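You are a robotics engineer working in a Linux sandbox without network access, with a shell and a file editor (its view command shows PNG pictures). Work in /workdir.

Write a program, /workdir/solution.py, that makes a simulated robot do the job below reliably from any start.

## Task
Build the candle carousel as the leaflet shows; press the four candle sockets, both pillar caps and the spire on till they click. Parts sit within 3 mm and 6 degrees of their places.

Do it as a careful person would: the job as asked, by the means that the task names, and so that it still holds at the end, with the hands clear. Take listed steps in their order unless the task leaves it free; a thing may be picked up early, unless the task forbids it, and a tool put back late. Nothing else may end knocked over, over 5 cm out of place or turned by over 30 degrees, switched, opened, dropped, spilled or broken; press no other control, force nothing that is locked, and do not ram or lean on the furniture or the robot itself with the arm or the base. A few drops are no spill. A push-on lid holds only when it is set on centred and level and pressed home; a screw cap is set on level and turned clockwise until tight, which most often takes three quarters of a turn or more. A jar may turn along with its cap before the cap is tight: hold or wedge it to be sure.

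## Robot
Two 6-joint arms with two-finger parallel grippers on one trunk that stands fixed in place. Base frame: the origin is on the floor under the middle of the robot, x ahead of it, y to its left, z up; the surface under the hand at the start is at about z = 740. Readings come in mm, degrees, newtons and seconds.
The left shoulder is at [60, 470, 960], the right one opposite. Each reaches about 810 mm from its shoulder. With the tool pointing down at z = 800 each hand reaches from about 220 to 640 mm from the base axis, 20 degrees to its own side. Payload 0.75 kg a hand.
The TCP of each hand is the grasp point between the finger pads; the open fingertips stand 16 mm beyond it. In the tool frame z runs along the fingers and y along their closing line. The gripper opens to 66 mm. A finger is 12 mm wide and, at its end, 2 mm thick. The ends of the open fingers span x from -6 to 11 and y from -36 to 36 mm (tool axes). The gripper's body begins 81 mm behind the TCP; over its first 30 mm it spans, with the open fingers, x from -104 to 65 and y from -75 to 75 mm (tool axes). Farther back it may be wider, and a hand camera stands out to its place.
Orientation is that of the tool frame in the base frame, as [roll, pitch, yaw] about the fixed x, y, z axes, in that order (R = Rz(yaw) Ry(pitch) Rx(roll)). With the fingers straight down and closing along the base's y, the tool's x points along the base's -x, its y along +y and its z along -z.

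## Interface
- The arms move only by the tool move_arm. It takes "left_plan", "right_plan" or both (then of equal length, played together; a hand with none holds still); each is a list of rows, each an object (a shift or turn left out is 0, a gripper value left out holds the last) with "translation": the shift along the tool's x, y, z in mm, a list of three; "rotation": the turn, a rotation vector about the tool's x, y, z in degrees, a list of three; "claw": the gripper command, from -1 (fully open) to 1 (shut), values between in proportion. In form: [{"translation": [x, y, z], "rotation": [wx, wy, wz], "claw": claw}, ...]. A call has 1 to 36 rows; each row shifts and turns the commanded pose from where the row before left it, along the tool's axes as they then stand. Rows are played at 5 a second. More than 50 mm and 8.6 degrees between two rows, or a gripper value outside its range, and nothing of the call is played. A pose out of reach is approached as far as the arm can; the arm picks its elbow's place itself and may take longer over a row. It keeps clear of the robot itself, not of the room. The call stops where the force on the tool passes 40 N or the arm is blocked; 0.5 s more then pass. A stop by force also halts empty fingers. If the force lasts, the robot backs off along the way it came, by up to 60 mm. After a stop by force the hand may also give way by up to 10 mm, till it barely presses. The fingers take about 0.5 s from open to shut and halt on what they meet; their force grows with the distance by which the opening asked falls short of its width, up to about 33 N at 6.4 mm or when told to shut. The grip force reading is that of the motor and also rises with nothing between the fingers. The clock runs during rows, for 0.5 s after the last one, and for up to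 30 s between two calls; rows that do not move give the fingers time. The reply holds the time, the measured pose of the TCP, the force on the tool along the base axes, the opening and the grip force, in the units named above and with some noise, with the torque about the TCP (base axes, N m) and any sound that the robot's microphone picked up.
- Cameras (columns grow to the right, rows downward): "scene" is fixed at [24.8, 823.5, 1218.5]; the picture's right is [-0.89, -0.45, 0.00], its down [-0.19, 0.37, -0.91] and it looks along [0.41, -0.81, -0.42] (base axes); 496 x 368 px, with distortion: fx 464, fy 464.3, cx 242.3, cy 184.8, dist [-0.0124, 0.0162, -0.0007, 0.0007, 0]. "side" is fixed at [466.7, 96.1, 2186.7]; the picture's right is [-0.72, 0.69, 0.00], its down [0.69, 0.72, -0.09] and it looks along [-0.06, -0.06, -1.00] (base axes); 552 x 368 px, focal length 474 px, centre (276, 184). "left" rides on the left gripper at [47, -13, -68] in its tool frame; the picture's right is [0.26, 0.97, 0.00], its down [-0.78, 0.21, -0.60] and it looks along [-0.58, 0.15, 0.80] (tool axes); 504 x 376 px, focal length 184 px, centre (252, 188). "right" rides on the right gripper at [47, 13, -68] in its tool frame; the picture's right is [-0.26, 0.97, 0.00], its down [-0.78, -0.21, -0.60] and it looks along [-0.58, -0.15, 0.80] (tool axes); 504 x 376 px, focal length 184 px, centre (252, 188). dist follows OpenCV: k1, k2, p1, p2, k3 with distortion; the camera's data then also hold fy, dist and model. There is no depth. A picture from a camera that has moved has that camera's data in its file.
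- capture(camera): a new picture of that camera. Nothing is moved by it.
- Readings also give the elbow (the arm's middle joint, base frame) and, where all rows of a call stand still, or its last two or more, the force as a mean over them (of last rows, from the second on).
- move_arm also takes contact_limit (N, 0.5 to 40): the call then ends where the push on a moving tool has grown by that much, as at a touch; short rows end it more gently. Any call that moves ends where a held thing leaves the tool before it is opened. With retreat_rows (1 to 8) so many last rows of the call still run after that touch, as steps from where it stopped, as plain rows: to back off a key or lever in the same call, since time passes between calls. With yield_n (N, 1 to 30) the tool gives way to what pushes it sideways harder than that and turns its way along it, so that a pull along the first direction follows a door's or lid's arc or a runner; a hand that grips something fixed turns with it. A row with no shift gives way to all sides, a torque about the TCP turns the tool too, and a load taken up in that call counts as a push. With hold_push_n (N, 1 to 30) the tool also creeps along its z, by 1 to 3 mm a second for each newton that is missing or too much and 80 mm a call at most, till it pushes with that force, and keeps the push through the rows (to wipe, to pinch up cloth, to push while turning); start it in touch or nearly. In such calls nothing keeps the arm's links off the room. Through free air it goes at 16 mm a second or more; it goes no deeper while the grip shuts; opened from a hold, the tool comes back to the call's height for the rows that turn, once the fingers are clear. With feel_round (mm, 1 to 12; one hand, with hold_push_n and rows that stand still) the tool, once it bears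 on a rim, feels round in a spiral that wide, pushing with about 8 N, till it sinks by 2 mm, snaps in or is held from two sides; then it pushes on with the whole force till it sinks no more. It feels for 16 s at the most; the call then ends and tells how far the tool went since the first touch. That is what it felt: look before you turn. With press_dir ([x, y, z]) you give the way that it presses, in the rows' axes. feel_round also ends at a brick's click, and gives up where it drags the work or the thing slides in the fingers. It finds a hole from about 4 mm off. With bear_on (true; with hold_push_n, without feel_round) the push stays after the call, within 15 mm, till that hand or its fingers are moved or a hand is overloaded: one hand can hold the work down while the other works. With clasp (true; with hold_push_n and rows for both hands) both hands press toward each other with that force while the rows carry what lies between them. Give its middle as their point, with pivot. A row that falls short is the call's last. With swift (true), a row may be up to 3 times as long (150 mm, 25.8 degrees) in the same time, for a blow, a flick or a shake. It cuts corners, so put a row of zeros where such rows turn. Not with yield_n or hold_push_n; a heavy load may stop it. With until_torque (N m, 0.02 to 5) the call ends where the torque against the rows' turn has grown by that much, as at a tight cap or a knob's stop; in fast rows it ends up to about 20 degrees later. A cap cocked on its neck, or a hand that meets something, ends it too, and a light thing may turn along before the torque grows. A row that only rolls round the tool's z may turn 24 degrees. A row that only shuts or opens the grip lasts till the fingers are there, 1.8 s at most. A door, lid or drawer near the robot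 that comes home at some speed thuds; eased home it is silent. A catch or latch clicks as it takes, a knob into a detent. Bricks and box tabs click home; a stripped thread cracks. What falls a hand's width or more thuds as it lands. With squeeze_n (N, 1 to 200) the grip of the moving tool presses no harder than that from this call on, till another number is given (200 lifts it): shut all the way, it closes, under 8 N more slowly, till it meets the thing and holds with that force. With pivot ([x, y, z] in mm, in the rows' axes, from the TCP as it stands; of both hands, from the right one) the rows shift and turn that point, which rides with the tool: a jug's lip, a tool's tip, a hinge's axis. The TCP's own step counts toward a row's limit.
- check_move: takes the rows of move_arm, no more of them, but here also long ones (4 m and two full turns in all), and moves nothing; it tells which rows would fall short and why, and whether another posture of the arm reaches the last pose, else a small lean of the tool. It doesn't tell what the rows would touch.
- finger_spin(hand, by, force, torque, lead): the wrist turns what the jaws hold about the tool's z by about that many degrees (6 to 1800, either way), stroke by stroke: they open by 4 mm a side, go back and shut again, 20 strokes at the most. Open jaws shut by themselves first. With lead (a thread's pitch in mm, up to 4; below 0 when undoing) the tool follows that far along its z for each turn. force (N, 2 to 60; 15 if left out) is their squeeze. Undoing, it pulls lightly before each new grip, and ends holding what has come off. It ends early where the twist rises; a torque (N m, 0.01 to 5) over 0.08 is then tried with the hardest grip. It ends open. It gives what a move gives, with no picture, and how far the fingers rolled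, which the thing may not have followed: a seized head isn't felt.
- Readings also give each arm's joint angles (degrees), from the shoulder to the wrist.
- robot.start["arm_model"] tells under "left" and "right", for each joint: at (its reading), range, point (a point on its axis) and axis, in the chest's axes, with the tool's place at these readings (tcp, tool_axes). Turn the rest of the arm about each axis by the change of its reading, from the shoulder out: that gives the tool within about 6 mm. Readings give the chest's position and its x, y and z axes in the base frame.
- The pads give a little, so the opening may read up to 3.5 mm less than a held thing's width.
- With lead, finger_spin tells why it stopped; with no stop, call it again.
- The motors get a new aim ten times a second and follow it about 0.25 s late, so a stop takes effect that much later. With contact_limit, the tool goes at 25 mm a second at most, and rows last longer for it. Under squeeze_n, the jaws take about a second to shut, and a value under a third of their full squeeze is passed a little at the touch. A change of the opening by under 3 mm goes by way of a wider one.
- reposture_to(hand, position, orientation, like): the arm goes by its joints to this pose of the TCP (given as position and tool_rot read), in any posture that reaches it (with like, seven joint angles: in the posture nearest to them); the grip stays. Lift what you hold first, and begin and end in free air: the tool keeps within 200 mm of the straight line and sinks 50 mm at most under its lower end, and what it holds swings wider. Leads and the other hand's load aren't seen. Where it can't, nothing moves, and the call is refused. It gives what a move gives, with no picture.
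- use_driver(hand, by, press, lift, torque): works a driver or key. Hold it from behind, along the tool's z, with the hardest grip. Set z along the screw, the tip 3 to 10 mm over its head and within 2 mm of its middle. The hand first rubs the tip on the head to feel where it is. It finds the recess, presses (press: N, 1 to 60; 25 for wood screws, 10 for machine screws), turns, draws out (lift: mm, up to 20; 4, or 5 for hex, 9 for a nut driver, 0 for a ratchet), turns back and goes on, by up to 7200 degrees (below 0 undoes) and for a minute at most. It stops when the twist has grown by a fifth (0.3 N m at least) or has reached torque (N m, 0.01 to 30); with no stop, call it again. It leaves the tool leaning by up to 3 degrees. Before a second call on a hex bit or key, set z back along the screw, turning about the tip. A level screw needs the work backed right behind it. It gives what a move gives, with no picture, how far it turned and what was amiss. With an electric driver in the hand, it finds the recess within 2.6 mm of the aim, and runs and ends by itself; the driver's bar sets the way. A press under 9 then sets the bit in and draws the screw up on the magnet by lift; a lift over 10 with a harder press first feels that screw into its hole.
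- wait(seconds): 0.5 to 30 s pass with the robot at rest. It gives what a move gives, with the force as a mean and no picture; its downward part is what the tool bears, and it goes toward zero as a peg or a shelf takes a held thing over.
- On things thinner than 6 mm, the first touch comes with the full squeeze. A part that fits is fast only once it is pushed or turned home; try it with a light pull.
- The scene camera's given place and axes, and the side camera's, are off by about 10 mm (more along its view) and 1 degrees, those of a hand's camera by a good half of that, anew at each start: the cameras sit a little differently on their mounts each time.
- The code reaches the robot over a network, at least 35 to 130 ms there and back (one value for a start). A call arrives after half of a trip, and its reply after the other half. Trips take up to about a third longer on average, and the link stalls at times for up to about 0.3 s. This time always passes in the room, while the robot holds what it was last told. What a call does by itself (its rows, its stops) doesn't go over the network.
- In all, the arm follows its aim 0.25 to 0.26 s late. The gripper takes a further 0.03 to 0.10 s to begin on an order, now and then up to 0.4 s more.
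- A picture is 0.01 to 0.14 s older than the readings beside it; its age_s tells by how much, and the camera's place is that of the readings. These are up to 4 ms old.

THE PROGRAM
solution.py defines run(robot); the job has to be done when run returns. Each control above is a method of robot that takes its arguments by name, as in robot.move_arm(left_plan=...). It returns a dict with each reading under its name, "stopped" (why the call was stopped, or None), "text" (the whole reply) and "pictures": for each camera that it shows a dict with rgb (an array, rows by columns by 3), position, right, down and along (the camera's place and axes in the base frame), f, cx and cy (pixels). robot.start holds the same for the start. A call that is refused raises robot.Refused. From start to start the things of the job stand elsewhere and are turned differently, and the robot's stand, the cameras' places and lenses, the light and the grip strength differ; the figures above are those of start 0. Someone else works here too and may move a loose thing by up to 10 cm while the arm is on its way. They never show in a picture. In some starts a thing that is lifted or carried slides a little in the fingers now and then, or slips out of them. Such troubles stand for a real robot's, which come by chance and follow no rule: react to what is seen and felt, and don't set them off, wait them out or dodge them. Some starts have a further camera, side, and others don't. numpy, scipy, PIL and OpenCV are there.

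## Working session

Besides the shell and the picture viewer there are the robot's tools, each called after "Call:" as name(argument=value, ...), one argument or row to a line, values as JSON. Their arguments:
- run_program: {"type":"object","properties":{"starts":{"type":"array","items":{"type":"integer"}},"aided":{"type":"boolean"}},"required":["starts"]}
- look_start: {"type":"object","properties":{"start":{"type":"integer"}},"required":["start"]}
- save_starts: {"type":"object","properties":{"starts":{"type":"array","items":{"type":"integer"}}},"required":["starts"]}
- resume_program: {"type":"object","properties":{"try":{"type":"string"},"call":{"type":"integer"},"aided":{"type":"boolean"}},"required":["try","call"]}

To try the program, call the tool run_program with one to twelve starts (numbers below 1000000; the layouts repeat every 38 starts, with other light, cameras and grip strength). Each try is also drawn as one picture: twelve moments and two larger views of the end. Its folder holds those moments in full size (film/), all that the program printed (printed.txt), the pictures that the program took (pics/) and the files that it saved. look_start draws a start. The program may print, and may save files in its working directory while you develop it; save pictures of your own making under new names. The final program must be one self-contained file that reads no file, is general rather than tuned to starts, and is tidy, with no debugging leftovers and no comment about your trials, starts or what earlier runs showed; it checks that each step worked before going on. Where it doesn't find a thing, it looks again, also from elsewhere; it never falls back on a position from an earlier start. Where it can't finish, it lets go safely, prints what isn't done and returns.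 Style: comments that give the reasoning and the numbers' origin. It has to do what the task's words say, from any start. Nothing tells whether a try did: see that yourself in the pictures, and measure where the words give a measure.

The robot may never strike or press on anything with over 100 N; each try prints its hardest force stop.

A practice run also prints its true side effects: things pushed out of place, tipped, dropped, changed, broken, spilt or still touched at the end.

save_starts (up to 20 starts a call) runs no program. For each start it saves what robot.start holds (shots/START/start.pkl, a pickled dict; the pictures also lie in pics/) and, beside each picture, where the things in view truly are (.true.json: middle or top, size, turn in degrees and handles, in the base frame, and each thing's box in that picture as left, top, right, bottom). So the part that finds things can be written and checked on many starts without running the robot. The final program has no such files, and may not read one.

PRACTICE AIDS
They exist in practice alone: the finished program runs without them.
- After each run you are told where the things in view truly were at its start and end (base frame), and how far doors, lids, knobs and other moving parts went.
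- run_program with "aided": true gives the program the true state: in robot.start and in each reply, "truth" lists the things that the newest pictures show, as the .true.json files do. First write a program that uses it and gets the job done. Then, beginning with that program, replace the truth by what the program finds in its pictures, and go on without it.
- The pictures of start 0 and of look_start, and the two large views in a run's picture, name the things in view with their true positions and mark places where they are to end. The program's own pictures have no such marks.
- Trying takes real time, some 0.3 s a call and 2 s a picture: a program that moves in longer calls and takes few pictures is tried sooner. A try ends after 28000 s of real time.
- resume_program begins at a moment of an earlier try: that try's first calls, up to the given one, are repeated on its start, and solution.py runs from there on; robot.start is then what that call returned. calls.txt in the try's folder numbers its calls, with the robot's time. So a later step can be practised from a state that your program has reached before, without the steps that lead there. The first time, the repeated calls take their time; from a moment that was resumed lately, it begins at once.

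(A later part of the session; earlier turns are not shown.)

```bash
cd /workdir && cat src/p8_handling.py
```

```text
# ---------------------------------------------------------------------------
# Handling: taking a part and putting it somewhere.
# ---------------------------------------------------------------------------
PINCH = np.array([2.5, 0.0, 8.0])  # the middle of the pads' ends, in the tool's frame
FINGERTIPS = box_corners((-1, 7), [0], [16])
TILTS = np.array([0, 12, 22, 30, 36, 40, 43, 46, 50, 55, 62]) * DEG
FALLEN_TILTS = np.array([-70, -54, -46, -38, 70, 80, 92, 106, 122]) * DEG  # only for a part on its side
FINGER_ROOM = 16  # how much wider than a part the fingers come and go
HOVER = 9.0       # a part is lined up this far over the mouth that it is to enter
FLANGE = 1.9      # the thickness of a socket's flange
MOST_FORCE = 31   # pressing ends at this reading; at 40 N the robot would stop and back off

# width: between the pads. pinches: where on the part, the best first; the fingertips end
# about 9 mm lower. depth: from the first entry till home. clicks: has to be pressed home.
Handling = collections.namedtuple("Handling", "width pinches depth clicks")
HANDLING = {
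    SOCKET: Handling(18, [(0, 0, 22.5)], 8, True),
    BUSH: Handling(20, [(0, 0, 22)], 10, False),
    TURNTABLE: Handling(8, [(0, 0, 125), (0, 0, 143)], 11, False),
    TREE: Handling(20.7, [(0, 0, 33)], 6, False),
    PILLAR: Handling(15.8, [(0, 0, 90), (0, 0, 120)], 13, False),
    CANDLE: Handling(12.8, [(0, 0, 52)], 15, False),
    BAR: Handling(21.5, [(-22, 0, 11.5), (22, 0, 11.5)], 18, False),
    CAP: Handling(19.7, [(0, 0, 13.5)], 8, True),
    FAN: Handling(23.8, [(0, 0, 29)], 40, False),
    SPIRE: Handling(13.8, [(0, 0, 14.5)], 8, True),
}


class Seat:
    """Where a part is to go: in by a mouth, given in its hosts' frames, and down by depth.

    The cross bar has two hosts, which also set its yaw, and gets to them via an entry on the
    spindle. A spot on the table has no host, and a part may lie there, tipped by an angle.
    """

    def __init__(self, hosts, mouth, depth, yaw=None, tip=0.0):
        self.hosts, self.local, self.depth = hosts, np.array(mouth, float), depth
        self.given_yaw, self.tip, self.entry = yaw, tip, self

    def __eq__(self, other):
        return bool(other) and (self.hosts, *self.local, self.depth) == (other.hosts, *other.local, other.depth)

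    @property
    def mouth(self):
        return np.mean([carry(host.pose, self.local) for host in self.hosts] or [self.local], axis=0)

    @property
    def yaw(self):
        if len(self.hosts) == 2:
            return bearing(carry(self.hosts[0].pose - self.hosts[1].pose, self.local))
        return self.given_yaw

    @property
    def home(self):
        return self.mouth - self.depth * UP

    def poses(self):
        """The poses that a part may have once it is home."""
        yaws = np.arange(0, 360, 10 if self.yaw is None else 360 if self.tip else 180) * DEG + (self.yaw or 0)
        return standing(self.home, yaws) @ turn(1, self.tip)

    def rises(self):
        """Heights over home, up to that from which the part comes straight down."""
        top = self.entry.mouth[2] - self.home[2] + HOVER + 8
        return np.linspace(0, top, 2 + int(top / 25))


def grasps(part):
    """Ways to hold a part, as (cost, the tool's pose in its frame).

    Some tilt lets the hand's camera see under the part; a lot makes the wrist yield.
    """
    return [(0.4 * rank + (abs(tilt) / (26 * DEG) - 1) ** 2, shift(pinch) @ hand_attitude(0, tilt) @ shift(-PINCH))
            for tilt in (np.r_[TILTS, FALLEN_TILTS] if has_fallen(part) else TILTS)
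            for rank, pinch in enumerate(HANDLING[part.shape].pinches)]


def like_poses(part):
    """The poses that look the same to the fingers as the part's own."""
    return part.pose @ turn(2, np.arange(0, 360, 180 if part.shape is BAR else 10) * DEG)


def carrier_of(thing):
    return carrier_of(thing.support) if thing.support else thing


def costs_of(ways):
    return np.array([cost for cost, _ in ways])


class Handler(Bench):
    def ways(self, arm, shape, poses, hands, rises, obstacles, costs=0.0):
        """Per pose of the hand on a shape, the best (cost, tool pose) for holding it at one of the poses."""
        space = Space(arm.side, HANDLING[shape].width + FINGER_ROOM, obstacles)
        ground, found = carry(poses[0], shape.skin)[:, 2].min(), []
        for hand in hands:
            digging = ground + 2 - carry(poses @ hand, FINGERTIPS)[..., 2].min(-1)
            found.append(space.best(lift(digging.clip(0)) @ poses @ hand, costs, rises))
        return found

    def ways_to_take(self, arm, part, hands, things=None):
        obstacles = [thing for thing in things or self.things if thing is not part]
        rises, poses = part.seat.rises() if part.seat else (0, 15, 30), like_poses(part)
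        # At the very end of the reach the pads may stop 4 mm short of the part's middle.
        return self.ways(arm, part.shape, np.r_[poses, poses @ shift([-4, 0, 0])], hands, rises, obstacles,
                         np.repeat([0, 8], len(poses)))

    def relocate(self, thing, pose):
        """Notes a thing's new pose; its riders go along."""
        change = pose @ inverse(thing.pose)
        for moved in [thing] + riders(thing, self.things):
            moved.pose = change @ moved.pose

    def measure(self, thing, views, spread):
        """Looks for a thing within spread mm of where it was and fits it; false if it is not there."""
        twist, before = (thing.shape.symmetry or 0) / 2, thing.pose
        probe = Thing(thing.shape, thing.pose)
        score = search(probe, views, [other for other in self.things if other is not thing],
                       [spread, spread, 1, 0, 0, spread * DEG * has_fallen(thing)], min(twist, spread * DEG),
                       thing.shape.middle)
        self.relocate(thing, probe.pose)
        leaning = 0.8 * DEG if thing.support else 0.3 * DEG  # one picture alone tells a lean poorly
        turns = [4 * DEG] * 3 if lean(before) > 8 * DEG else [leaning, leaning, 0.1 * twist]
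        doubt = probe.pose, 0 * UP, [spread / 3, spread / 3, 1.5, *turns]
        (confirmed,), _ = fit({thing: doubt}, views, self.things, (5, 3, 2, 1.5))
        TRACE("   measure", thing.shape.name, score, origin(thing.pose - before), confirmed)
        # Faint edges will do where the thing turns up just where it was expected.
        if score > 0.8 * LEAST_SCORE and confirmed > (0.5 if norm(origin(thing.pose - before)) > 1.5 else 0.35):
            return True
        self.relocate(thing, before)
        return False

    def measure_twist(self, thing, views):
        """The turntable and the fan spin freely; this finds how far one has turned, with any trees on it."""
        twists = np.linspace(-0.5, 0.5, 61) * thing.shape.symmetry
        changes = thing.pose @ turn(2, twists) @ inverse(thing.pose)
        scores = scorer(thing, views, self.things)(thing.pose + 0 * changes, twists) - 0.04 * abs(twists)
        for tree in riders(thing, [other for other in self.things if other.shape is TREE]):
            poses = shift(origin(changes @ tree.pose - tree.pose)) @ tree.pose
            scores += scorer(tree, views, self.things)(poses, 0 * twists)
        self.relocate(thing, changes[scores.argmax()] @ thing.pose)

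    def measure_carrier(self, carrier, views):
        """Fits the base or a rack, with all that it carries, as one body; false if it is not there."""
        self.relocate(carrier, on_table(carrier.pose))
        for part in riders(carrier, self.things):
            if part.built:
                self.relocate(part, standing(part.seat.home, yaw_of(part.pose)))
        before = carrier.pose
        doubt = before, 18 * UP, [4, 4, 2, 0.3 * DEG, 0.3 * DEG, 2 * DEG]
        for reaches in ((6, 4), (12, 8, 5, 3), (2,)):
            fit({carrier: doubt}, views, self.things, reaches, (1.5, 0.25), whole=True)
            for part in riders(carrier, self.things):
                if part.shape in (TURNTABLE, FAN):
                    self.measure_twist(part, views)
            (confirmed,), _ = fit({carrier: doubt}, views, self.things, (3, 2), (1.5, 0.25), whole=True)
            TRACE("   carrier", step_between(before, carrier.pose) * [1, 1, 1, 57, 57, 57], confirmed)
            if confirmed > 0.5:
                return True
            self.relocate(carrier, before)
            for view in views:
                view.recalibrate()
        return False

    def inspect(self, arm, thing, pose):
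        """Measures a thing from near the tool pose that is to take it. Returns the view."""
        def detour(_, postures):
            return norm((postures - backward(arm.side, pose)) * JOINT_LEVERS) / 100

        points = carry(thing.pose, thing.shape.skin[::len(thing.shape.skin) // 15] * [0.7, 0.7, 1])
        view = self.look_from(arm, self.viewpoint(arm, points, 150 + 0.6 * thing.shape.size, detour, spare=30))
        # In one picture, a carrier tells how far off a slender part is better than the part itself.
        carried = thing.support and self.measure_carrier(carrier_of(thing), [view])
        if not (carried and self.measure(thing, [view], 2) or self.measure(thing, [view], 10)):
            raise Lost(thing)
        return view

    def grab(self, arm, part, pose, earlier):
        """Shuts the fingers on a part, at a tool pose that moves along with the last look at it."""
        width = HANDLING[part.shape].width
        pinched = carry(inverse(part.pose) @ pose, PINCH)
        arm.set_opening(width + FINGER_ROOM)
        self.travel(arm, lift(22.0) @ pose, 8)
        view = self.picture(arm)
        # The new picture has to show it on its own: the part may have been moved since the earlier one.
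        if not (self.measure(part, [view], 9) and self.measure(part, [view, earlier], 6)):
            raise Lost(part)
        target = carry(part.pose, pinched)
        arm.follow(arm.line_to(shift(target + 4 * UP - carry(pose, PINCH)) @ pose, 4))
        self.shut_on(arm, part, target)
        arm.grip = inverse(arm.pose) @ part.pose
        arm.grip[1, 3] -= carry(arm.grip, pinched)[1]  # the pads centre it

    def shut_on(self, arm, part, target):
        """Pinches a part at a target. Fingers that stay too wide have met a wider tier, and try higher up."""
        width = HANDLING[part.shape].width
        for higher in (0, 2.5, 4.5):
            if norm(carry(arm.pose, PINCH) - target) > 9 or norm(arm.settle(PINCH, target + higher * UP, 1)) > 3.5:
                raise Trouble(f"the fingers do not get round the {part.shape.name}")
            arm.set_opening(0, 5)
            if arm.opening > width:  # the fingers may be late
                arm.set_opening(0)
            TRACE("  shut", arm.opening, "moved", carry(arm.pose, PINCH) - target)
            excess = arm.opening - width
            if -4.5 < excess < 2:
                return
            arm.set_opening(width + FINGER_ROOM, 4)
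            if excess < 0:
                break
        raise Trouble(f"the fingers missed the {part.shape.name}")

    def take(self, arm, part, hand):
        view = self.inspect(arm, part, self.ways_to_take(arm, part, [hand])[0][1])
        (_, pose), = self.ways_to_take(arm, part, [hand])
        if pose is None:
            raise Trouble(f"the {part.shape.name} cannot be taken as planned")
        self.grab(arm, part, pose, view)
        height = part.seat.rises()[-1] if part.seat else 28
        part.haunts = [(part.pose, part.support, part.seat)] if part.support else []
        arm.held, arm.clicked, part.support, part.seat = part, False, None, None
        self.rise(arm, height)
        self.check_grip(arm)

    def check_grip(self, arm):
        """Fingers that have shut further than any part is wide have lost theirs."""
        part = arm.held
        part.pose = arm.pose @ arm.grip
        if arm.opening < 2.5:
            arm.held = arm.grip = None
            self.things.remove(part)
            raise Lost(part)

    def rise(self, arm, height):
        arm.follow(arm.line_to(lift(float(height)) @ arm.pose, 4))

    def let_go(self, arm, part):
        """Slackens, opens and lifts the fingers off a part."""
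        arm.relax()
        if arm.held:
            part.pose = arm.pose @ arm.grip
        arm.held = arm.grip = None
        if part.shape is SOCKET and part.seat and arm.clicked:
            self.press_flat(arm, part)
        arm.set_opening(HANDLING[part.shape].width + FINGER_ROOM, 4)
        self.rise(arm, 25)

    def press_flat(self, arm, socket):
        """Presses a socket's flange down with the loosened fingers, one on each side of its cup.

        It clicks even while the pads hold it some degrees askew, and its candle would lean with it.
        """
        tip, flange = min(FINGERTIPS, key=lambda tip: carry(arm.pose, tip)[2]), socket.seat.mouth + FLANGE * UP
        arm.set_opening(HANDLING[SOCKET].width + 2.5, 3)
        self.lower(arm, tip, flange, 0)
        track = shift((flange - carry(arm.pose, tip)) * [0.5, 0.5, 0]) @ arm.pose
        for _ in range(3):
            if arm.force < MOST_FORCE:
                arm.press(tip, 3, track, 0)
            TRACE("FLAT2", carry(arm.pose, tip) - flange, arm.force)
        arm.relax()

    def watch(self, observer, seat):
        """Puts the free hand's camera where it sees the mouth from the side, low down."""
        holder = self.other(observer)
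        own_eye = origin(camera_pose(holder.side, holder.reading, holder.errors))

        def wish(eyes, postures):
            rays = unit(eyes - seat.mouth)
            in_line = np.cos(bearing(rays) - bearing(own_eye - seat.mouth))
            way = norm((postures - observer.q) * JOINT_LEVERS)
            return 3 * in_line ** 8 + 0.6 * (1 - in_line ** 2) ** 4 + 6 * (rays[:, 2] - 0.45) ** 2 + way / 600

        mouths = [carry(host.pose, seat.local) for host in seat.hosts]
        points = np.concatenate([mouth + ring(6, z, 4) for mouth in mouths for z in (1, HOVER, HOVER + 10)])
        self.travel(observer, self.viewpoint(observer, points, 150, wish, 22), first=False)
        if observer.opening < FULL_OPENING - 3:
            observer.set_opening(FULL_OPENING)

    def gauge(self, arm, part, seat):
        """Measures the carousel and a part at its seat, from both hands at once.

        Returns how much of the part was confirmed (0 to 1).
        """
        views = [self.picture(arm), self.picture(self.other(arm))]
        if not self.measure_carrier(self.base, views):
            raise Lost(self.base)
        pinched = carry(inverse(arm.grip), PINCH) if arm.held else 0 * UP
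        doubt = [3, 3, 3, 5 * DEG, 5 * DEG, 5 * DEG * bool(part.shape.symmetry)]
        others = [thing for thing in self.things if thing is not part]

        def guess(start, reach, handicap=0.0):
            probe = Thing(part.shape, start)
            rating = search(probe, views, others, np.repeat([reach, 4 * DEG], 3), pivot=pinched, count=170 * reach)
            if arm.held:  # a slender part shows little of how far it has slid down
                rating = search(probe, views, others, [0, 0, 12, 0, 0, 0], count=80)
            (share,), _ = fit({probe: (probe.pose, pinched, doubt)}, views, others, (4, 3, 2), (0.01, 0.01))
            return share + 0.5 * rating - handicap, share, probe.pose

        best = guess(part.pose, 3)
        if best[1] < 0.8:
            if arm.held:  # it may have slid or swung between the pads
                swings = shift(PINCH) @ turn(1, np.arange(-24, 25, 8) * DEG) @ shift(-PINCH)
                slides = lift(-np.arange(20.0, part.shape.height - pinched[2], 15))
                starts, reach = np.r_[arm.pose @ swings @ arm.grip, part.pose @ slides], 9
            else:  # it may lean far over in its hole
                leans = spin(ring(15 * DEG, 0, 10))
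                starts, reach = shift(seat.home + 2 * UP) @ leans @ turn(2, yaw_of(part.pose)), 3
            guesses = [best] + [guess(start, reach, 0.06) for start in starts]
            TRACE("   trials", np.array([100 * trial[0] for trial in guesses]))
            best = max(guesses, key=lambda result: result[0])
        part.pose = best[2]
        doubts = {part: (part.pose, pinched, doubt)}
        for host in seat.hosts:  # the holes leave the parts about 1 mm of play
            twist = 20 * DEG * bool(host.shape.symmetry)
            doubts[host] = host.pose, 0 * UP, [0.7, 0.7, 0.5, 0.5 * DEG, 0.5 * DEG, twist]
        confirmed, _ = fit(doubts, views, self.things, (4, 3, 2, 1.5))
        TRACE("   gauge", best[0], confirmed * 100, "off", origin(part.pose) - seat.home, "lean", lean(part.pose) / DEG, arm.held and step_between(arm.grip @ shift(pinched), inverse(arm.pose) @ part.pose @ shift(pinched)) * [1, 1, 1, 57, 57, 57])
        return confirmed[0]

    def line_up(self, arm, seat):
        """Brings the held part upright over the mouth, by what both cameras show."""
        part, looks = arm.held, 0
        for attempt in range(6):
            self.check_grip(arm)
            if self.gauge(arm, part, seat) < 0.45:
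                raise Trouble(f"the {part.shape.name} is not seen in the fingers")
            # One look may miss a short part's lean by some degrees, so those that roughly agree are averaged.
            change = step_between(arm.grip, inverse(arm.pose) @ part.pose)
            looks = looks + 1 if norm(change[:3]) < 2 and norm(change[3:]) < 7 * DEG else 1
            arm.grip = nudged(arm.grip, change / looks)
            part.pose = arm.pose @ arm.grip
            skew = 0 if seat.yaw is None else wrap(seat.yaw - yaw_of(part.pose), np.pi)
            goal = standing(seat.mouth + HOVER * UP, yaw_of(part.pose) + skew)
            miss = origin(goal - part.pose)
            if max(lean(part.pose), 3 * abs(skew)) > (1.7 + 0.3 * attempt) * DEG or miss[2] > HOVER - 2.5:
                goal = lift(float(attempt)) @ goal @ inverse(arm.grip)  # a loaded arm tends to end low
                path = np.r_[arm.line_to(lift(6.0) @ goal, 4), arm.line_to(goal, 3, lift(6.0) @ goal)]
                if joint_room(path).min() < -8 * DEG or lean(part.pose) > 10 * DEG:
                    raise Trouble(f"the {part.shape.name} has shifted in the fingers")
                arm.follow(path)
                continue
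            arm.settle(origin(arm.grip), origin(goal) - max(miss[2], HOVER - 5) * UP, 0.7)
            if norm(miss[:2]) < 3:  # so short a shift can be trusted to the joints' readings
                return
        raise Trouble(f"the {part.shape.name} does not line up")

    def lower(self, arm, foot, mouth, depth, gently=False):
        """Feels a point that rides with the tool down through a mouth till it stops. Returns how far it has sunk.

        It has stopped when it stays behind its aim: by 2.5 mm (about 4 N) where it may meet
        the rim or the bottom, and by twice that elsewhere. Gently lowered, it is left to
        sink the last millimetre by itself.
        """
        stirred = False
        mouth = mouth - 0.6 * heading(arm.q[0])  # a sinking hand drifts so far away from its shoulder
        aimed = sunk = mouth[2] - carry(arm.pose, foot)[2]
        while sunk < (depth - 1.5 if gently else depth + 4):
            aimed = max(aimed, sunk) + (1.7 if -6 < sunk < 3 or sunk > depth - 5 else 4)
            arm.inch(foot, mouth - aimed * UP, aimed < -1)
            before, sunk = sunk, mouth[2] - carry(arm.pose, foot)[2]
            wary = sunk < before + 0.5 and (-1.2 < sunk < 3 or sunk > depth - 1.2)
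            if aimed - sunk > (2.5 if wary else 5):
                if stirred or not -0.5 < sunk < min(3.5, depth - 2.5):
                    break
                TRACE("  stir", carry(arm.pose, foot) - mouth)
                arm.stir(foot, 2 if gently else 5)
                stirred, sunk = True, mouth[2] - carry(arm.pose, foot)[2]
                TRACE("  stirred", carry(arm.pose, foot) - mouth)
                if aimed - sunk > 2.5:
                    break
        TRACE("  lowered", sunk, "of", depth, carry(arm.pose, foot) - mouth, arm.clicked, arm.force)
        return sunk

    def press_home(self, arm, mouth):
        """Presses the held part down by 3 N more at a time till it clicks. Returns how far it has sunk."""
        foot = origin(arm.grip)
        track = shift((mouth - carry(arm.pose, foot)) * [0.7, 0.7, 0]) @ arm.pose
        for stage in range(8):
            flush = arm.clicked  # the click may come a millimetre early, so one more press follows it
            arm.press(PINCH, 3, track, 0.5 if stage and not flush else 0)
            sunk = mouth[2] - carry(arm.pose, foot)[2]
            TRACE("  press", stage, carry(arm.pose, foot) - mouth, arm.clicked, arm.force)
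            on_rim = stage > 0 and sunk < 1.5 and not arm.clicked
            if flush or on_rim or arm.force > MOST_FORCE:
                break
        return sunk

    def insert(self, arm, seat, clicks):
        """Gets the held part so far into a seat that it cannot come out by itself."""
        for attempt in range(4):
            self.line_up(arm, seat)
            # Later attempts scatter a little, in case the pictures mislead in the same way each time.
            mouth = seat.mouth + self.random.normal(0, 0.25 * attempt, 3) * [1, 1, 0]
            upright = arm.pose
            # A push on a tree would tip the turntable and leave the tree askew.
            sunk = self.lower(arm, origin(arm.grip), mouth, seat.depth, gently=arm.held.shape is TREE)
            if clicks and sunk > -0.5:
                sunk = self.press_home(arm, mouth)
            if arm.clicked or sunk > max(seat.depth - 4, 3):
                return
            arm.relax()
            above = shift(seat.mouth + (HOVER + 5) * UP - carry(upright, origin(arm.grip))) @ upright
            arm.follow([*arm.line_to(above, 4), *arm.line_to(lift(-5.0) @ above, 3, above)])
        raise Trouble(f"the {arm.held.shape.name} does not go in")

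    def way_to_put(self, arm, seat):
        """(cost, tool pose) for putting the held part in a seat, as it sits in the fingers."""
        space = Space(arm.side, HANDLING[arm.held.shape].width + FINGER_ROOM,
                      [thing for thing in self.things if thing is not arm.held])
        facing = turn(2, bearing(inverse(arm.grip)[:3, 1]) - np.pi / 2)
        poses = np.concatenate([seat.poses() @ turn(2, half) @ inverse(facing) for half in (0, np.pi)]
                               if seat.tip else [seat.poses()])
        return space.best(poses @ inverse(arm.grip), rise=seat.rises(), least=1)

    def put(self, arm, seat, clicks=False):
        """Brings the held part to a seat and lets go of it there."""
        part, pose = arm.held, self.way_to_put(arm, seat)[1]
        if pose is None:
            raise Trouble(f"the {part.shape.name} cannot be put down as it is held")
        if seat.hosts:
            support = self.base if part.shape is BAR else seat.hosts[0]
            part.haunts.append((standing(seat.home, yaw_of(pose @ arm.grip)), support, seat))
        self.travel(arm, shift(seat.entry.mouth + HOVER * UP - seat.home) @ pose, 8)
        self.check_grip(arm)
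        if seat.entry is not seat:
            self.watch(self.other(arm), seat.entry)
            self.insert(arm, seat.entry, False)
        if seat.hosts:
            self.watch(self.other(arm), seat)
            try:
                self.insert(arm, seat, clicks)
            except Trouble:
                if not arm.clicked:  # after a click, lifting the part would lift the carousel
                    raise
            _, part.support, part.seat = part.haunts[-1]
        else:
            self.lower(arm, origin(arm.grip), seat.mouth, 0)
        part.haunts = []
        self.let_go(arm, part)
        if not (seat.hosts or seat.tip):
            part.pose = on_table(part.pose)

    def press_again(self, arm, part):
        """Grips a part that sits in its seat without a click anew and higher up, and presses."""
        self.watch(self.other(arm), part.seat)
        if self.gauge(arm, part, part.seat) < 0.6 or norm((origin(part.pose) - part.seat.home)[:2]) > 4:
            raise Lost(part)
        costs, hands = zip(*grasps(part))
        ways = self.ways_to_take(arm, part, hands)
        pose = ways[np.argmin(costs + costs_of(ways))][1]
        if pose is not None:
            self.grab(arm, part, lift(1.5) @ pose, self.picture(self.other(arm)))
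            self.press_home(arm, part.seat.mouth)
            self.let_go(arm, part)

    def sits_right(self, arm, part):
        """Whether the pictures show a part within the task's 3 mm and 6 degrees of its place."""
        released = part.pose
        for look in range(2):
            if look:
                self.watch(self.other(arm), part.seat)
            part.pose = released if look else standing(part.seat.home, yaw_of(released))
            if self.gauge(arm, part, part.seat) < 0.6:
                part.pose = released
                continue
            off = np.maximum(origin(part.pose) - part.seat.home, [-np.inf, -np.inf, 0])  # it cannot be too deep
            if max(norm(off) / 3, lean(part.pose) / (6 * DEG)) < 1 + part.doubted / 4:
                return True
        part.doubted += 1  # if it looks no better when put in anew, the pictures are likelier at fault
        return False
```

```bash
cd /workdir && cat src/p9_job.py
```

```text
# ---------------------------------------------------------------------------
# The job.
# ---------------------------------------------------------------------------
HAND_OVER_COST = 4.0  # what a further take and put counts against an awkward direct move
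PATIENCE = 7          # so many setbacks in a row, with no part built in between, end the job

Move = collections.namedtuple("Move", "cost arm part hand seat")


def ghost_carousel(pose):
    """The carousel's tall parts as they will stand on a base at this pose."""
    return ([Thing(BASE, pose), Thing(TURNTABLE, pose @ lift(17.0)), Thing(BAR, pose @ lift(135.0))]
            + [Thing(PILLAR, pose @ shift(hole - 13 * UP)) for hole in PILLAR_HOLES]
            + [Thing(CANDLE, pose @ shift(hole + 3 * UP)) for hole in SOCKET_HOLES])


class Builder(Handler):
    def __init__(self, robot):
        super().__init__(robot)
        self.missing = []  # parts that are being looked for
        self.prepared = False

    def costs_to_take(self, arm, part, things=None):
        """Per grasp of a part, what it costs this arm to take it so from among the things."""
        costs, hands = zip(*grasps(part))
        return costs + costs_of(self.ways_to_take(arm, part, hands, things))

    def least_cost_to_take(self, part, things=None):
        return min(self.costs_to_take(arm, part, things).min() for arm in self.arms)

    def cheapest_move(self, parts, seats, ghosts=()):
        """The easiest way to bring one of some like parts to one of the seats."""
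        moves, hands = [Move(np.inf, None, None, None, None)], np.array([hand for _, hand in grasps(parts[0])])
        obstacles = [*self.things, *ghosts]
        for arm in self.arms:
            takes = np.array([self.costs_to_take(arm, part) for part in parts])
            usable = takes.min(0) < np.inf
            for seat in seats if usable.any() else ():
                puts = self.ways(arm, parts[0].shape, seat.poses(), hands[usable], seat.rises(), obstacles)
                totals = takes[:, usable] + costs_of(puts)
                index, grasp = np.unravel_index(totals.argmin(), totals.shape)
                moves.append(Move(totals.min(), arm, parts[index], hands[usable][grasp], seat))
        return min(moves, key=lambda move: move.cost)

    def table_spots(self, shape, costs, ghosts=(), count=8):
        """Seats on free table top, where a map of costs over GRID is lowest."""
        room = cv2.distanceTransform((~taken_by([*self.things, *ghosts]) & (self.depth > 0)).astype(np.uint8),
                                     cv2.DIST_L2, 5) * CELL
        half, seats = int(shape.radius / CELL) + 2, []
        for yaw in np.arange(0, 180, 45) * DEG if shape is BAR else [None]:
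            gaps = cv2.erode(room, footprint(carry(turn(2, yaw or 0), shape.skin), -half * CELL, (2 * half + 1,) * 2))
            totals = np.where(gaps > 22, costs + (45 / gaps.clip(1, 70)) ** 2, np.inf)
            for _ in range(count if yaw is None else count // 2):
                spot = GRID.reshape(-1, 3)[totals.argmin()]
                if totals.min() < np.inf:
                    seats.append(Seat([], spot, 0, yaw))
                totals[norm(GRID - spot) < 50] = np.inf
        return seats

    def reaches(self):
        """Per arm, a map over GRID of the distance from its shoulder."""
        return np.array([norm((GRID - shoulder(arm.side))[..., :2]) for arm in self.arms])

    def set_aside(self, part, ghosts):
        """Moves a loose part to an easy spot among the others, clear of the carousel's ghosts."""
        costs = ((self.reaches().min(0) - 430) / 110) ** 2 + norm(GRID - origin(part.pose)) / 300
        costs += part.shape.height / 60 * (200 / norm(GRID - ghosts[0].middle)) ** 2
        costs[abs(GRID[..., 1]) > 480] = np.inf  # other people's things lie out there
        spots = self.table_spots(part.shape, costs, ghosts)
        move = self.cheapest_move([part], spots, ghosts)
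        if move.arm is None:
            raise Trouble(f"the {part.shape.name} cannot be moved out of the way")
        TRACE("ASIDE", part.shape.name, move.arm.side, "cost", move.cost, origin(part.pose), move.seat.mouth)
        self.carry_out(move)

    def uncover(self, part):
        """Sets aside one of the other parts that keep both hands from this one."""
        left = list(self.things)
        for other in sorted(left, key=lambda other: norm(other.middle - part.middle))[1:]:
            if other.shape in HANDLING and other.shape is not TURNTABLE and not other.built:
                left.remove(other)
                if self.least_cost_to_take(part, left) < np.inf:
                    nearer = min(map(shoulder, SIDES), key=lambda place: norm(place - part.middle))
                    lane = [Thing(BASE, on_table(shift(spot))) for spot in np.linspace(nearer, part.middle, 8)]
                    return self.set_aside(other, ghost_carousel(self.base.pose) + lane)
        raise Trouble(f"a {part.shape.name} is out of reach")

    def choose_station(self):
        """Where to build: near both shoulders, on the table, past the racks and past few parts."""
        start = origin(self.base.pose)
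        spots = GRID[::2, ::2][(self.depth[::2, ::2] > 115) & (abs(GRID[::2, ::2, 1]) < 150)]
        spots = np.r_[[start], spots[spots[:, 0] < start[0]]]
        farther = np.maximum(*(norm((spots - shoulder(side))[:, :2]) for side in SIDES))
        lengths = norm(spots - start)
        costs = ((farther - 570).clip(0) / 30) ** 2 + lengths / 200 + (lengths > 0)
        swept = {}
        for thing in self.things:
            if thing is not self.base and not thing.support:
                rim = (thing.skin - start)[:, :2]
                along = (unit(spots - start)[:, :2] @ rim.T).clip(0, lengths[:, None])
                gaps = norm(rim - along[..., None] * unit(spots - start)[:, None, :2]).min(1) - BASE.radius
                swept[thing] = gaps < min(20, gaps[0] - 4)
                costs += np.where(swept[thing], np.inf if thing.shape in STOCK else 1.5, 0)
        best = costs.argmin()
        return spots[best], [thing for thing in swept if swept[thing][best]]

    def prepare(self):
        """Draws the base to where both hands reach all of it, after moving parts out of the way.

        In the way is also a part that the growing carousel would keep the hands from.
        """
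        station, parts = self.choose_station()
        TRACE("STATION", origin(self.base.pose), station, yaw_of(self.base.pose) / DEG)
        ghosts = ghost_carousel(standing(station, yaw_of(self.base.pose)))
        for part in self.things:
            if part.shape in LOOSE_PARTS and part.shape is not BUSH and part not in parts:
                if self.least_cost_to_take(part, self.things + ghosts) > self.least_cost_to_take(part) + HAND_OVER_COST:
                    parts.append(part)
        ghosts += [Thing(BASE, shift(spot)) for spot in np.linspace(origin(self.base.pose), station, 5)]
        for part in sorted(parts, key=lambda part: -part.shape.height):
            self.set_aside(part, ghosts)
        for tolerance in (15, 25, 40):
            if norm(station - origin(self.base.pose)) > tolerance:
                self.draw_base(station)

    def draw_base(self, station):
        """Slides the base over the table with the shut fingers in its middle hole."""
        def plan(arm):
            hands = np.concatenate([hand_attitude(np.arange(0, 360, 10) * DEG, tilt) for tilt in TILTS])
            start = Space(arm.side, 0, [thing for thing in self.things if thing is not self.base])
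            later = Space(arm.side, 0, [thing for thing in self.things if carrier_of(thing) is not self.base])
            way = station - origin(self.base.pose)
            return start.best(shift(carry(self.base.pose, 20 * UP)) @ hands @ shift(-tips), 3 * hands[:, 2, 2], (0, 25),
                              judge=lambda pose: sum(later.best(shift([k * way]) @ pose)[0] for k in (0.3, 0.6, 1)))

        tips = np.array([5.0, 0.0, 14.0])
        arm = min(self.arms, key=lambda arm: plan(arm)[0])
        pose = plan(arm)[1]
        if pose is None:
            return  # it is then built where it stands
        self.rest(self.other(arm))
        self.inspect(arm, self.base, pose)
        arm.set_opening(0)
        self.travel(arm, shift(carry(self.base.pose, 27 * UP) - carry(pose, tips)) @ pose, 12)
        if not self.measure(self.base, [self.picture(arm)], 6):
            raise Lost(self.base)
        hole = carry(self.base.pose, BASE.height * UP)
        arm.settle(tips, hole + 5 * UP, 2)
        if self.lower(arm, tips, hole, 6) < 3:
            raise Lost(self.base)
        # The base drags by a few N, which would bend the arm and make the slanting fingers climb out.
        # So the joints are wound up for a pull along the way and downward that grows with the hand's lag.
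        start, way = arm.pose, (station - origin(self.base.pose)) * [1, 1, 0]
        ends = shift(np.linspace(0 * way, way + 5 * unit(way), int(norm(way) / 20) + 4)) @ start
        pull = 1.5 * unit(way) - 2 * UP
        with contextlib.suppress(Trouble):  # the base has moved all the same, and is measured below
            for before, after in zip(ends, ends[1:]):
                arm.follow(arm.line_to(after, 5, before) + arm.winding(tips, pull))
                pull = np.clip(pull + carry(after - arm.pose, tips) * [0.08, 0.08, 0.2], [-7, -7, -4], [7, 7, -1])
                TRACE("  leg", carry(arm.pose - after, tips), pull, arm.force)
        self.relocate(self.base, shift((origin(arm.pose - start) - 2 * unit(way)) * [1, 1, 0]) @ self.base.pose)
        arm.relax()
        self.rise(arm, 30)
        self.inspect(arm, self.base, arm.pose)
        TRACE("DRAWN", origin(self.base.pose), yaw_of(self.base.pose) / DEG)

    def occupants(self, seat):
        return [part for part in self.things if seat == part.seat]

    def shared_spots(self, shape):
        """Free spots on the table, as far as may be within the reach of both arms."""
        return self.table_spots(shape, ((self.reaches().max(0) - 500).clip(0) / 100) ** 2)

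    def easy_spots(self, shape, arm, count):
        """Free spots on the table at which an arm can hold its hand in most ways."""
        costs = ((self.reaches()[self.arms.index(arm)] - 430) / 60) ** 2
        return self.table_spots(shape, np.where(abs(GRID[..., 1]) < 480, costs, np.inf), count=count)

    def waysides(self, part):
        """Seats in which a part can stay while it changes hands or grasps."""
        shape, seats = part.shape, []
        if shape is CANDLE:
            seats = [Seat([socket], SOCKET.height * UP, HANDLING[shape].depth) for socket in self.built(SOCKET)]
        elif shape in (SOCKET, PILLAR):
            seats = [Seat([self.base], hole, HANDLING[shape].depth) for hole in PILLAR_HOLES]
        elif shape in LOOSE_PARTS:
            seats = self.shared_spots(shape)
        for arm in self.arms if has_fallen(part) else ():
            height = origin(part.pose)[2] - part.skin[:, 2].min()
            for spot in self.easy_spots(shape, arm, 2):
                seats += [spot] * (shape is not TURNTABLE)
                # It may also be laid down anew, turned so that the hand can come at it from its top.
                for yaw in bearing(shoulder(arm.side) - spot.mouth) + np.array([-70, 0, 70]) * DEG:
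                    foot = spot.mouth + height * UP - shape.middle[2] * heading(yaw)
                    seats.append(Seat([], foot, 0, yaw, lean(part.pose)))
        return [seat for seat in seats if not self.occupants(seat)]

    def first_leg(self, parts, seat, direct):
        """The first of two moves that bring a part to a seat, if they are easier than the direct one."""
        shape, limit, chosen = parts[0].shape, direct.cost, direct
        for wayside in self.waysides(parts[0]):
            if norm(wayside.mouth - seat.mouth) > 10:
                onward = self.cheapest_move([Thing(shape, wayside.poses()[0])], [seat]).cost
                if has_fallen(parts[0]):  # standing it up or turning it is a gain even if more moves must follow
                    onward = min(onward, 60 if wayside.tip else 15)
                if HAND_OVER_COST + onward < limit:
                    move = self.cheapest_move(parts, [wayside])
                    if HAND_OVER_COST + onward + move.cost < limit:
                        limit, chosen = HAND_OVER_COST + onward + move.cost, move
        return chosen

    def turn_table(self, turntable, angle):
        """Turns the turntable by its spindle, as far toward an angle as one stroke goes; false if none does."""
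        steps, strokes = max(round(abs(angle) / (10 * DEG)), 1), []
        for arm in self.arms:
            space = Space(arm.side, HANDLING[TURNTABLE].width + FINGER_ROOM,
                          [thing for thing in self.things if thing is not turntable])
            for _, hand in grasps(turntable):
                poses = (like_poses(turntable) @ hand)[::1 if angle > 0 else -1]
                costs = np.array([space.best(pose[None], rise=(0, 30))[0] for pose in poses] * 2)
                strokes += [(costs[i:i + n + 1].max() + 0.4 * (steps - n), arm, poses[i], n)
                            for i in range(len(poses)) for n in range(1, min(steps, 12) + 1)]
        cost, arm, pose, steps = min(strokes, key=lambda stroke: stroke[0])
        TRACE("TURN", angle / DEG, cost, arm.side, steps)
        if cost == np.inf:
            return False
        self.rest(self.other(arm))
        hand = inverse(turntable.pose) @ pose
        view = self.inspect(arm, turntable, pose)
        self.grab(arm, turntable, turntable.pose @ hand, view)
        shares = (1 - np.cos(np.linspace(0, np.pi, 3 * steps + 3)[1:])) / 2
        turns = turntable.pose @ turn(2, np.sign(angle) * steps * 10 * DEG * shares) @ inverse(turntable.pose)
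        arm.follow(backward(arm.side, turns @ arm.pose))
        self.relocate(turntable, turns[-1] @ turntable.pose)
        self.let_go(arm, turntable)
        return True

    def advance(self, shape, seats):
        """Makes one move toward filling one of the seats."""
        parts = [thing for thing in self.things if thing.shape is shape and not thing.built]
        # The seat farthest from the parts' own arm comes first, while the near ones are still free.
        side = min(SIDES, key=lambda side: sum(norm(part.middle - shoulder(side)) for part in parts))
        seats = sorted(seats, key=lambda seat: -norm(seat.mouth - shoulder(side)))
        choice = ([seat for seat in seats if self.occupants(seat)][:1] or seats) if shape is TREE else seats[:1]
        parts = self.occupants(choice[0]) or [part for part in parts if has_fallen(part)][:1] or parts
        move = self.cheapest_move(parts, choice)
        if move.arm is None and min(map(self.least_cost_to_take, parts)) == np.inf:
            self.uncover(parts[0])
            return
        if shape is TREE and move.cost > 5:
            turntable = seats[0].hosts[0]
            angle = wrap(bearing(shoulder(side) - turntable.middle) - bearing(choice[-1].mouth - turntable.middle))
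            if abs(angle) > 25 * DEG and self.turn_table(turntable, angle):
                return
        if move.cost > HAND_OVER_COST + 2:
            move = self.first_leg(parts, choice[-1], move)
        if move.arm is None:
            raise Trouble(f"no hand can bring a {shape.name} to its place")
        final = any(move.seat is seat for seat in choice)
        clicks = final and HANDLING[shape].clicks
        TRACE("MOVE", shape.name, move.arm.side, "cost", move.cost, "tilt", round(180 - lean(move.hand) / DEG), origin(move.part.pose), move.seat.mouth, "final" if final else "relay")
        if self.carry_out(move, clicks) and final:
            self.sign_off(move.arm, move.part)

    def sign_off(self, arm, part):
        """Counts a part as built once it has clicked or, if it is not meant to, is seen in its place."""
        clicks = HANDLING[part.shape].clicks
        for _ in range(3):
            if clicks and not arm.clicked:
                self.press_again(arm, part)
        right = clicks and arm.clicked or self.sits_right(arm, part)
        if right and clicks and not arm.clicked:  # it is taken out and put in anew, but only once
            right, part.silent = part.silent, True
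            if right:
                print(f"A {part.shape.name} looks seated, but it gave no click.")
        TRACE("PLACED", part.shape.name, origin(part.pose) - part.seat.home, lean(part.pose) / DEG, right, TRUTH(part))
        if not right:
            raise Lost(part)
        part.built = True

    def carry_out(self, move, clicks=False):
        """Takes a part and puts it in its seat. False if it had to be stood on the table instead."""
        arm = move.arm
        for attempt in range(PATIENCE):
            seat = move.seat
            # A part that has swung far round in the fingers is better taken anew.
            if attempt > 2 or attempt and self.way_to_put(arm, seat)[0] > move.cost + 2 * HAND_OVER_COST:
                seat = self.parking_spot(arm) or seat
            try:
                if not attempt:
                    self.take(arm, move.part, move.hand)
                self.put(arm, seat, clicks)
                return seat is move.seat
            except Trouble as trouble:
                if not arm.held:
                    raise
                self.check_grip(arm)
                self.recover(trouble)
        raise GiveUp(f"the {move.part.shape.name} cannot be put down")

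    def parking_spot(self, arm):
        """A spot on the table where the held part can stand, or None; the turntable would topple."""
        shape = arm.held.shape
        spots = [] if shape is TURNTABLE else self.easy_spots(shape, arm, 4) + self.shared_spots(shape)
        costs = [self.way_to_put(arm, spot)[0] for spot in spots]
        return spots[np.argmin(costs)] if min(costs, default=np.inf) < np.inf else None

    def built(self, shape):
        return [thing for thing in self.things if thing.shape is shape and thing.built]

    def leaflet(self):
        """The leaflet's steps 2 to 11, as a shape and the hosts and mouths of its places."""
        base = [self.base]
        yield SOCKET, [(base, hole) for hole in SOCKET_HOLES]
        yield BUSH, [(base, BASE.height * UP)]
        yield TURNTABLE, [(self.built(BUSH), BUSH.height * UP)]
        yield TREE, [(self.built(TURNTABLE), hole) for hole in TREE_HOLES]
        yield PILLAR, [(base, hole) for hole in PILLAR_HOLES]
        yield CANDLE, [([socket], SOCKET.height * UP) for socket in self.built(SOCKET)]
        yield BAR, [(self.built(PILLAR), PILLAR.height * UP)]
        yield CAP, [([pillar], PILLAR.height * UP) for pillar in self.built(PILLAR)]
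        yield FAN, [(self.built(TURNTABLE), TURNTABLE.height * UP)]
        # The spire goes on the spindle too, but the fan's hub shows the spindle's place better.
        yield SPIRE, [(self.built(FAN), HANDLING[FAN].depth * UP)]

    def open_step(self):
        """The shape and the unfilled seats of the first step that is not done, or None."""
        for shape, places in self.leaflet():
            seats = [Seat(hosts, mouth, HANDLING[shape].depth) for hosts, mouth in places]
            if shape is BAR:
                seats[0].entry = Seat(self.built(TURNTABLE), TURNTABLE.height * UP, 30, seats[0].yaw)
            seats = [seat for seat in seats if not any(part.built for part in self.occupants(seat))]
            if seats:
                return shape, seats
        return None

    def still_there(self, thing, views):
        """False where the views ought to show a thing, and do not."""
        near = best_views(thing, views, self.things)
        if sum(len(view.outline(thing, self.things, 3.5)[1]) for view in near) < 25:
            return True
        return self.measure(thing, near, 5)

    def find_in_hole(self, part, views):
        """The part, if it stands in the hole that it was in or was on its way to; else None."""
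        for pose, support, seat in [(part.pose, part.support, part.seat)] if part.support else part.haunts:
            probe = Thing(part.shape, standing(origin(pose), yaw_of(pose)), support)
            near = best_views(probe, views, self.things)
            search(probe, near, self.things, [2, 2, 4, 8 * DEG, 8 * DEG, 0])  # it may have stuck askew
            if near and norm(origin(pose - part.pose)[:2]) < 60 and self.measure(probe, near, 6):
                part.pose, part.support, part.seat = probe.pose, support, seat
                return part
        return None

    def find_anew(self, shape, views):
        """The likeliest loose part of a shape, standing or fallen, on the table or on a carrier, or None."""
        carriers = taken_by([thing for thing in self.things if thing.shape in (BASE, *STOCK)])
        found = []
        for level, allowed in ((0.0, IN_REACH & (self.depth > 0)), (BASE.height, carriers)):
            for attitudes in [standing_attitudes(shape), *fallen_attitudes(shape)]:
                found += find(shape, lift(level) @ attitudes, views, self.things, allowed, 3)
        for _, thing in sorted(found, key=lambda pair: -pair[0]):
            TRACE("FOUND", shape.name, origin(thing.pose), lean(thing.pose) / DEG, _)
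            if self.measure(thing, best_views(thing, views, self.things), 4):
                return thing
        return None

    def reconcile(self, views):
        """Brings the places of the things in line with some new views."""
        for carrier in [thing for thing in self.things if thing.shape in (BASE, *STOCK)]:
            if not self.still_there(carrier, views):
                found = find(carrier.shape, standing_attitudes(carrier.shape), views,
                             [thing for thing in self.things if carrier_of(thing) is not carrier],
                             norm(GRID - origin(carrier.pose)) < (350 if carrier is self.base else 180), 2)
                for _, seen in found[:1]:
                    yaw = yaw_of(carrier.pose) + wrap(yaw_of(seen.pose) - yaw_of(carrier.pose), np.pi)
                    if carrier is self.base and norm(origin(seen.pose - carrier.pose)) > 20:
                        self.prepared = bool(self.built(BUSH))  # with its hole free, it can be drawn back
                    self.relocate(carrier, standing(origin(seen.pose), yaw))
                    self.measure_carrier(carrier, best_views(carrier, views, self.things))
        for part in list(self.things):
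            loose = part.shape in HANDLING and not part.built and all(arm.held is not part for arm in self.arms)
            if loose and not self.still_there(part, views):
                self.things.remove(part)
                self.missing.append(part)
        for part in list(self.missing):
            found = self.find_in_hole(part, views) or self.find_anew(part.shape, views)
            if found:
                self.missing.remove(part)
                self.things.append(found)

    def withdraw(self):
        """Lifts both hands off whatever they are at, and sends the empty ones to their rest."""
        for arm in self.arms:
            if arm.pinching and not arm.held:
                arm.set_opening(arm.opening + FINGER_ROOM, 4)
            if self.space(arm, alone=True).clearance(arm.q[None])[0] < 12:
                arm.anchor()
                self.rise(arm, 25)
        for arm in sorted(self.arms, key=lambda arm: -arm.opening):  # one that only watched goes first
            if not arm.held:
                self.rest(arm)

    def recover(self, trouble):
        """Takes the hands back after a step went wrong, and looks for what is lost."""
        TRACE("TROUBLE", trouble)
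        print(f"Setback: {trouble}.")
        if isinstance(trouble, Lost) and trouble.thing not in self.things + self.missing:
            self.missing.append(trouble.thing)
        for _ in range(3):
            with contextlib.suppress(Trouble):
                self.withdraw()
                break
        if isinstance(trouble, Lost):
            views = []
            # First where it was, then farther and farther around: a round part may roll.
            for offset in np.r_[np.zeros((2, 3)), ring(200, 0, 4)]:
                views += self.look_around((self.missing + [trouble.thing])[0].middle + offset)
                self.reconcile(views)
                if not self.missing:
                    return
            raise GiveUp("not to be found: " + ", ".join(part.shape.name for part in self.missing))

    def build(self):
        """Works through the leaflet till it is done or one step has failed too often."""
        setbacks = collections.Counter()
        while not self.things or self.open_step():
            done = sum(thing.built for thing in self.things)
            try:
                if not self.things:
                    self.get_bearings()
                if not self.prepared:
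                    self.prepare()
                    self.prepared = True
                setbacks[done] += 0.5  # moves that build nothing must not go on for ever either
                if setbacks[done] > PATIENCE:
                    raise GiveUp("a step keeps going wrong")
                self.advance(*self.open_step())
            except Trouble as trouble:
                setbacks[done] += 1 if self.things else 3
                if setbacks[done] > PATIENCE:
                    raise GiveUp(str(trouble)) from trouble
                self.recover(trouble)

    def clear_hands(self):
        """Sets down whatever a hand still holds and takes both hands away."""
        for arm in self.arms:
            with contextlib.suppress(Trouble):
                if arm.held:
                    self.put(arm, self.parking_spot(arm) or self.easy_spots(arm.held.shape, arm, 1)[0])
            with contextlib.suppress(Trouble):
                if arm.held:  # with no free spot in reach, it is set on whatever is below
                    self.lower(arm, origin(arm.grip), origin(on_table(arm.pose @ arm.grip)), 0)
                    self.let_go(arm, arm.held)
        with contextlib.suppress(Trouble):
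            self.withdraw()


def run(robot):
    builder = Builder(robot)
    try:
        builder.build()
        print("The carousel is built.")
    except (GiveUp, robot.Refused) as reason:
        counts = collections.Counter(LOOSE_PARTS) + collections.Counter(s for stock in STOCK.values() for s, _ in stock)
        left = counts - collections.Counter(thing.shape for thing in builder.things if thing.built)
        print(f"Not finished ({reason}). Still to be fitted:",
              ", ".join(f"{left[shape]} x {shape.name}" for shape in HANDLING if left[shape]))
    builder.clear_hands()
```

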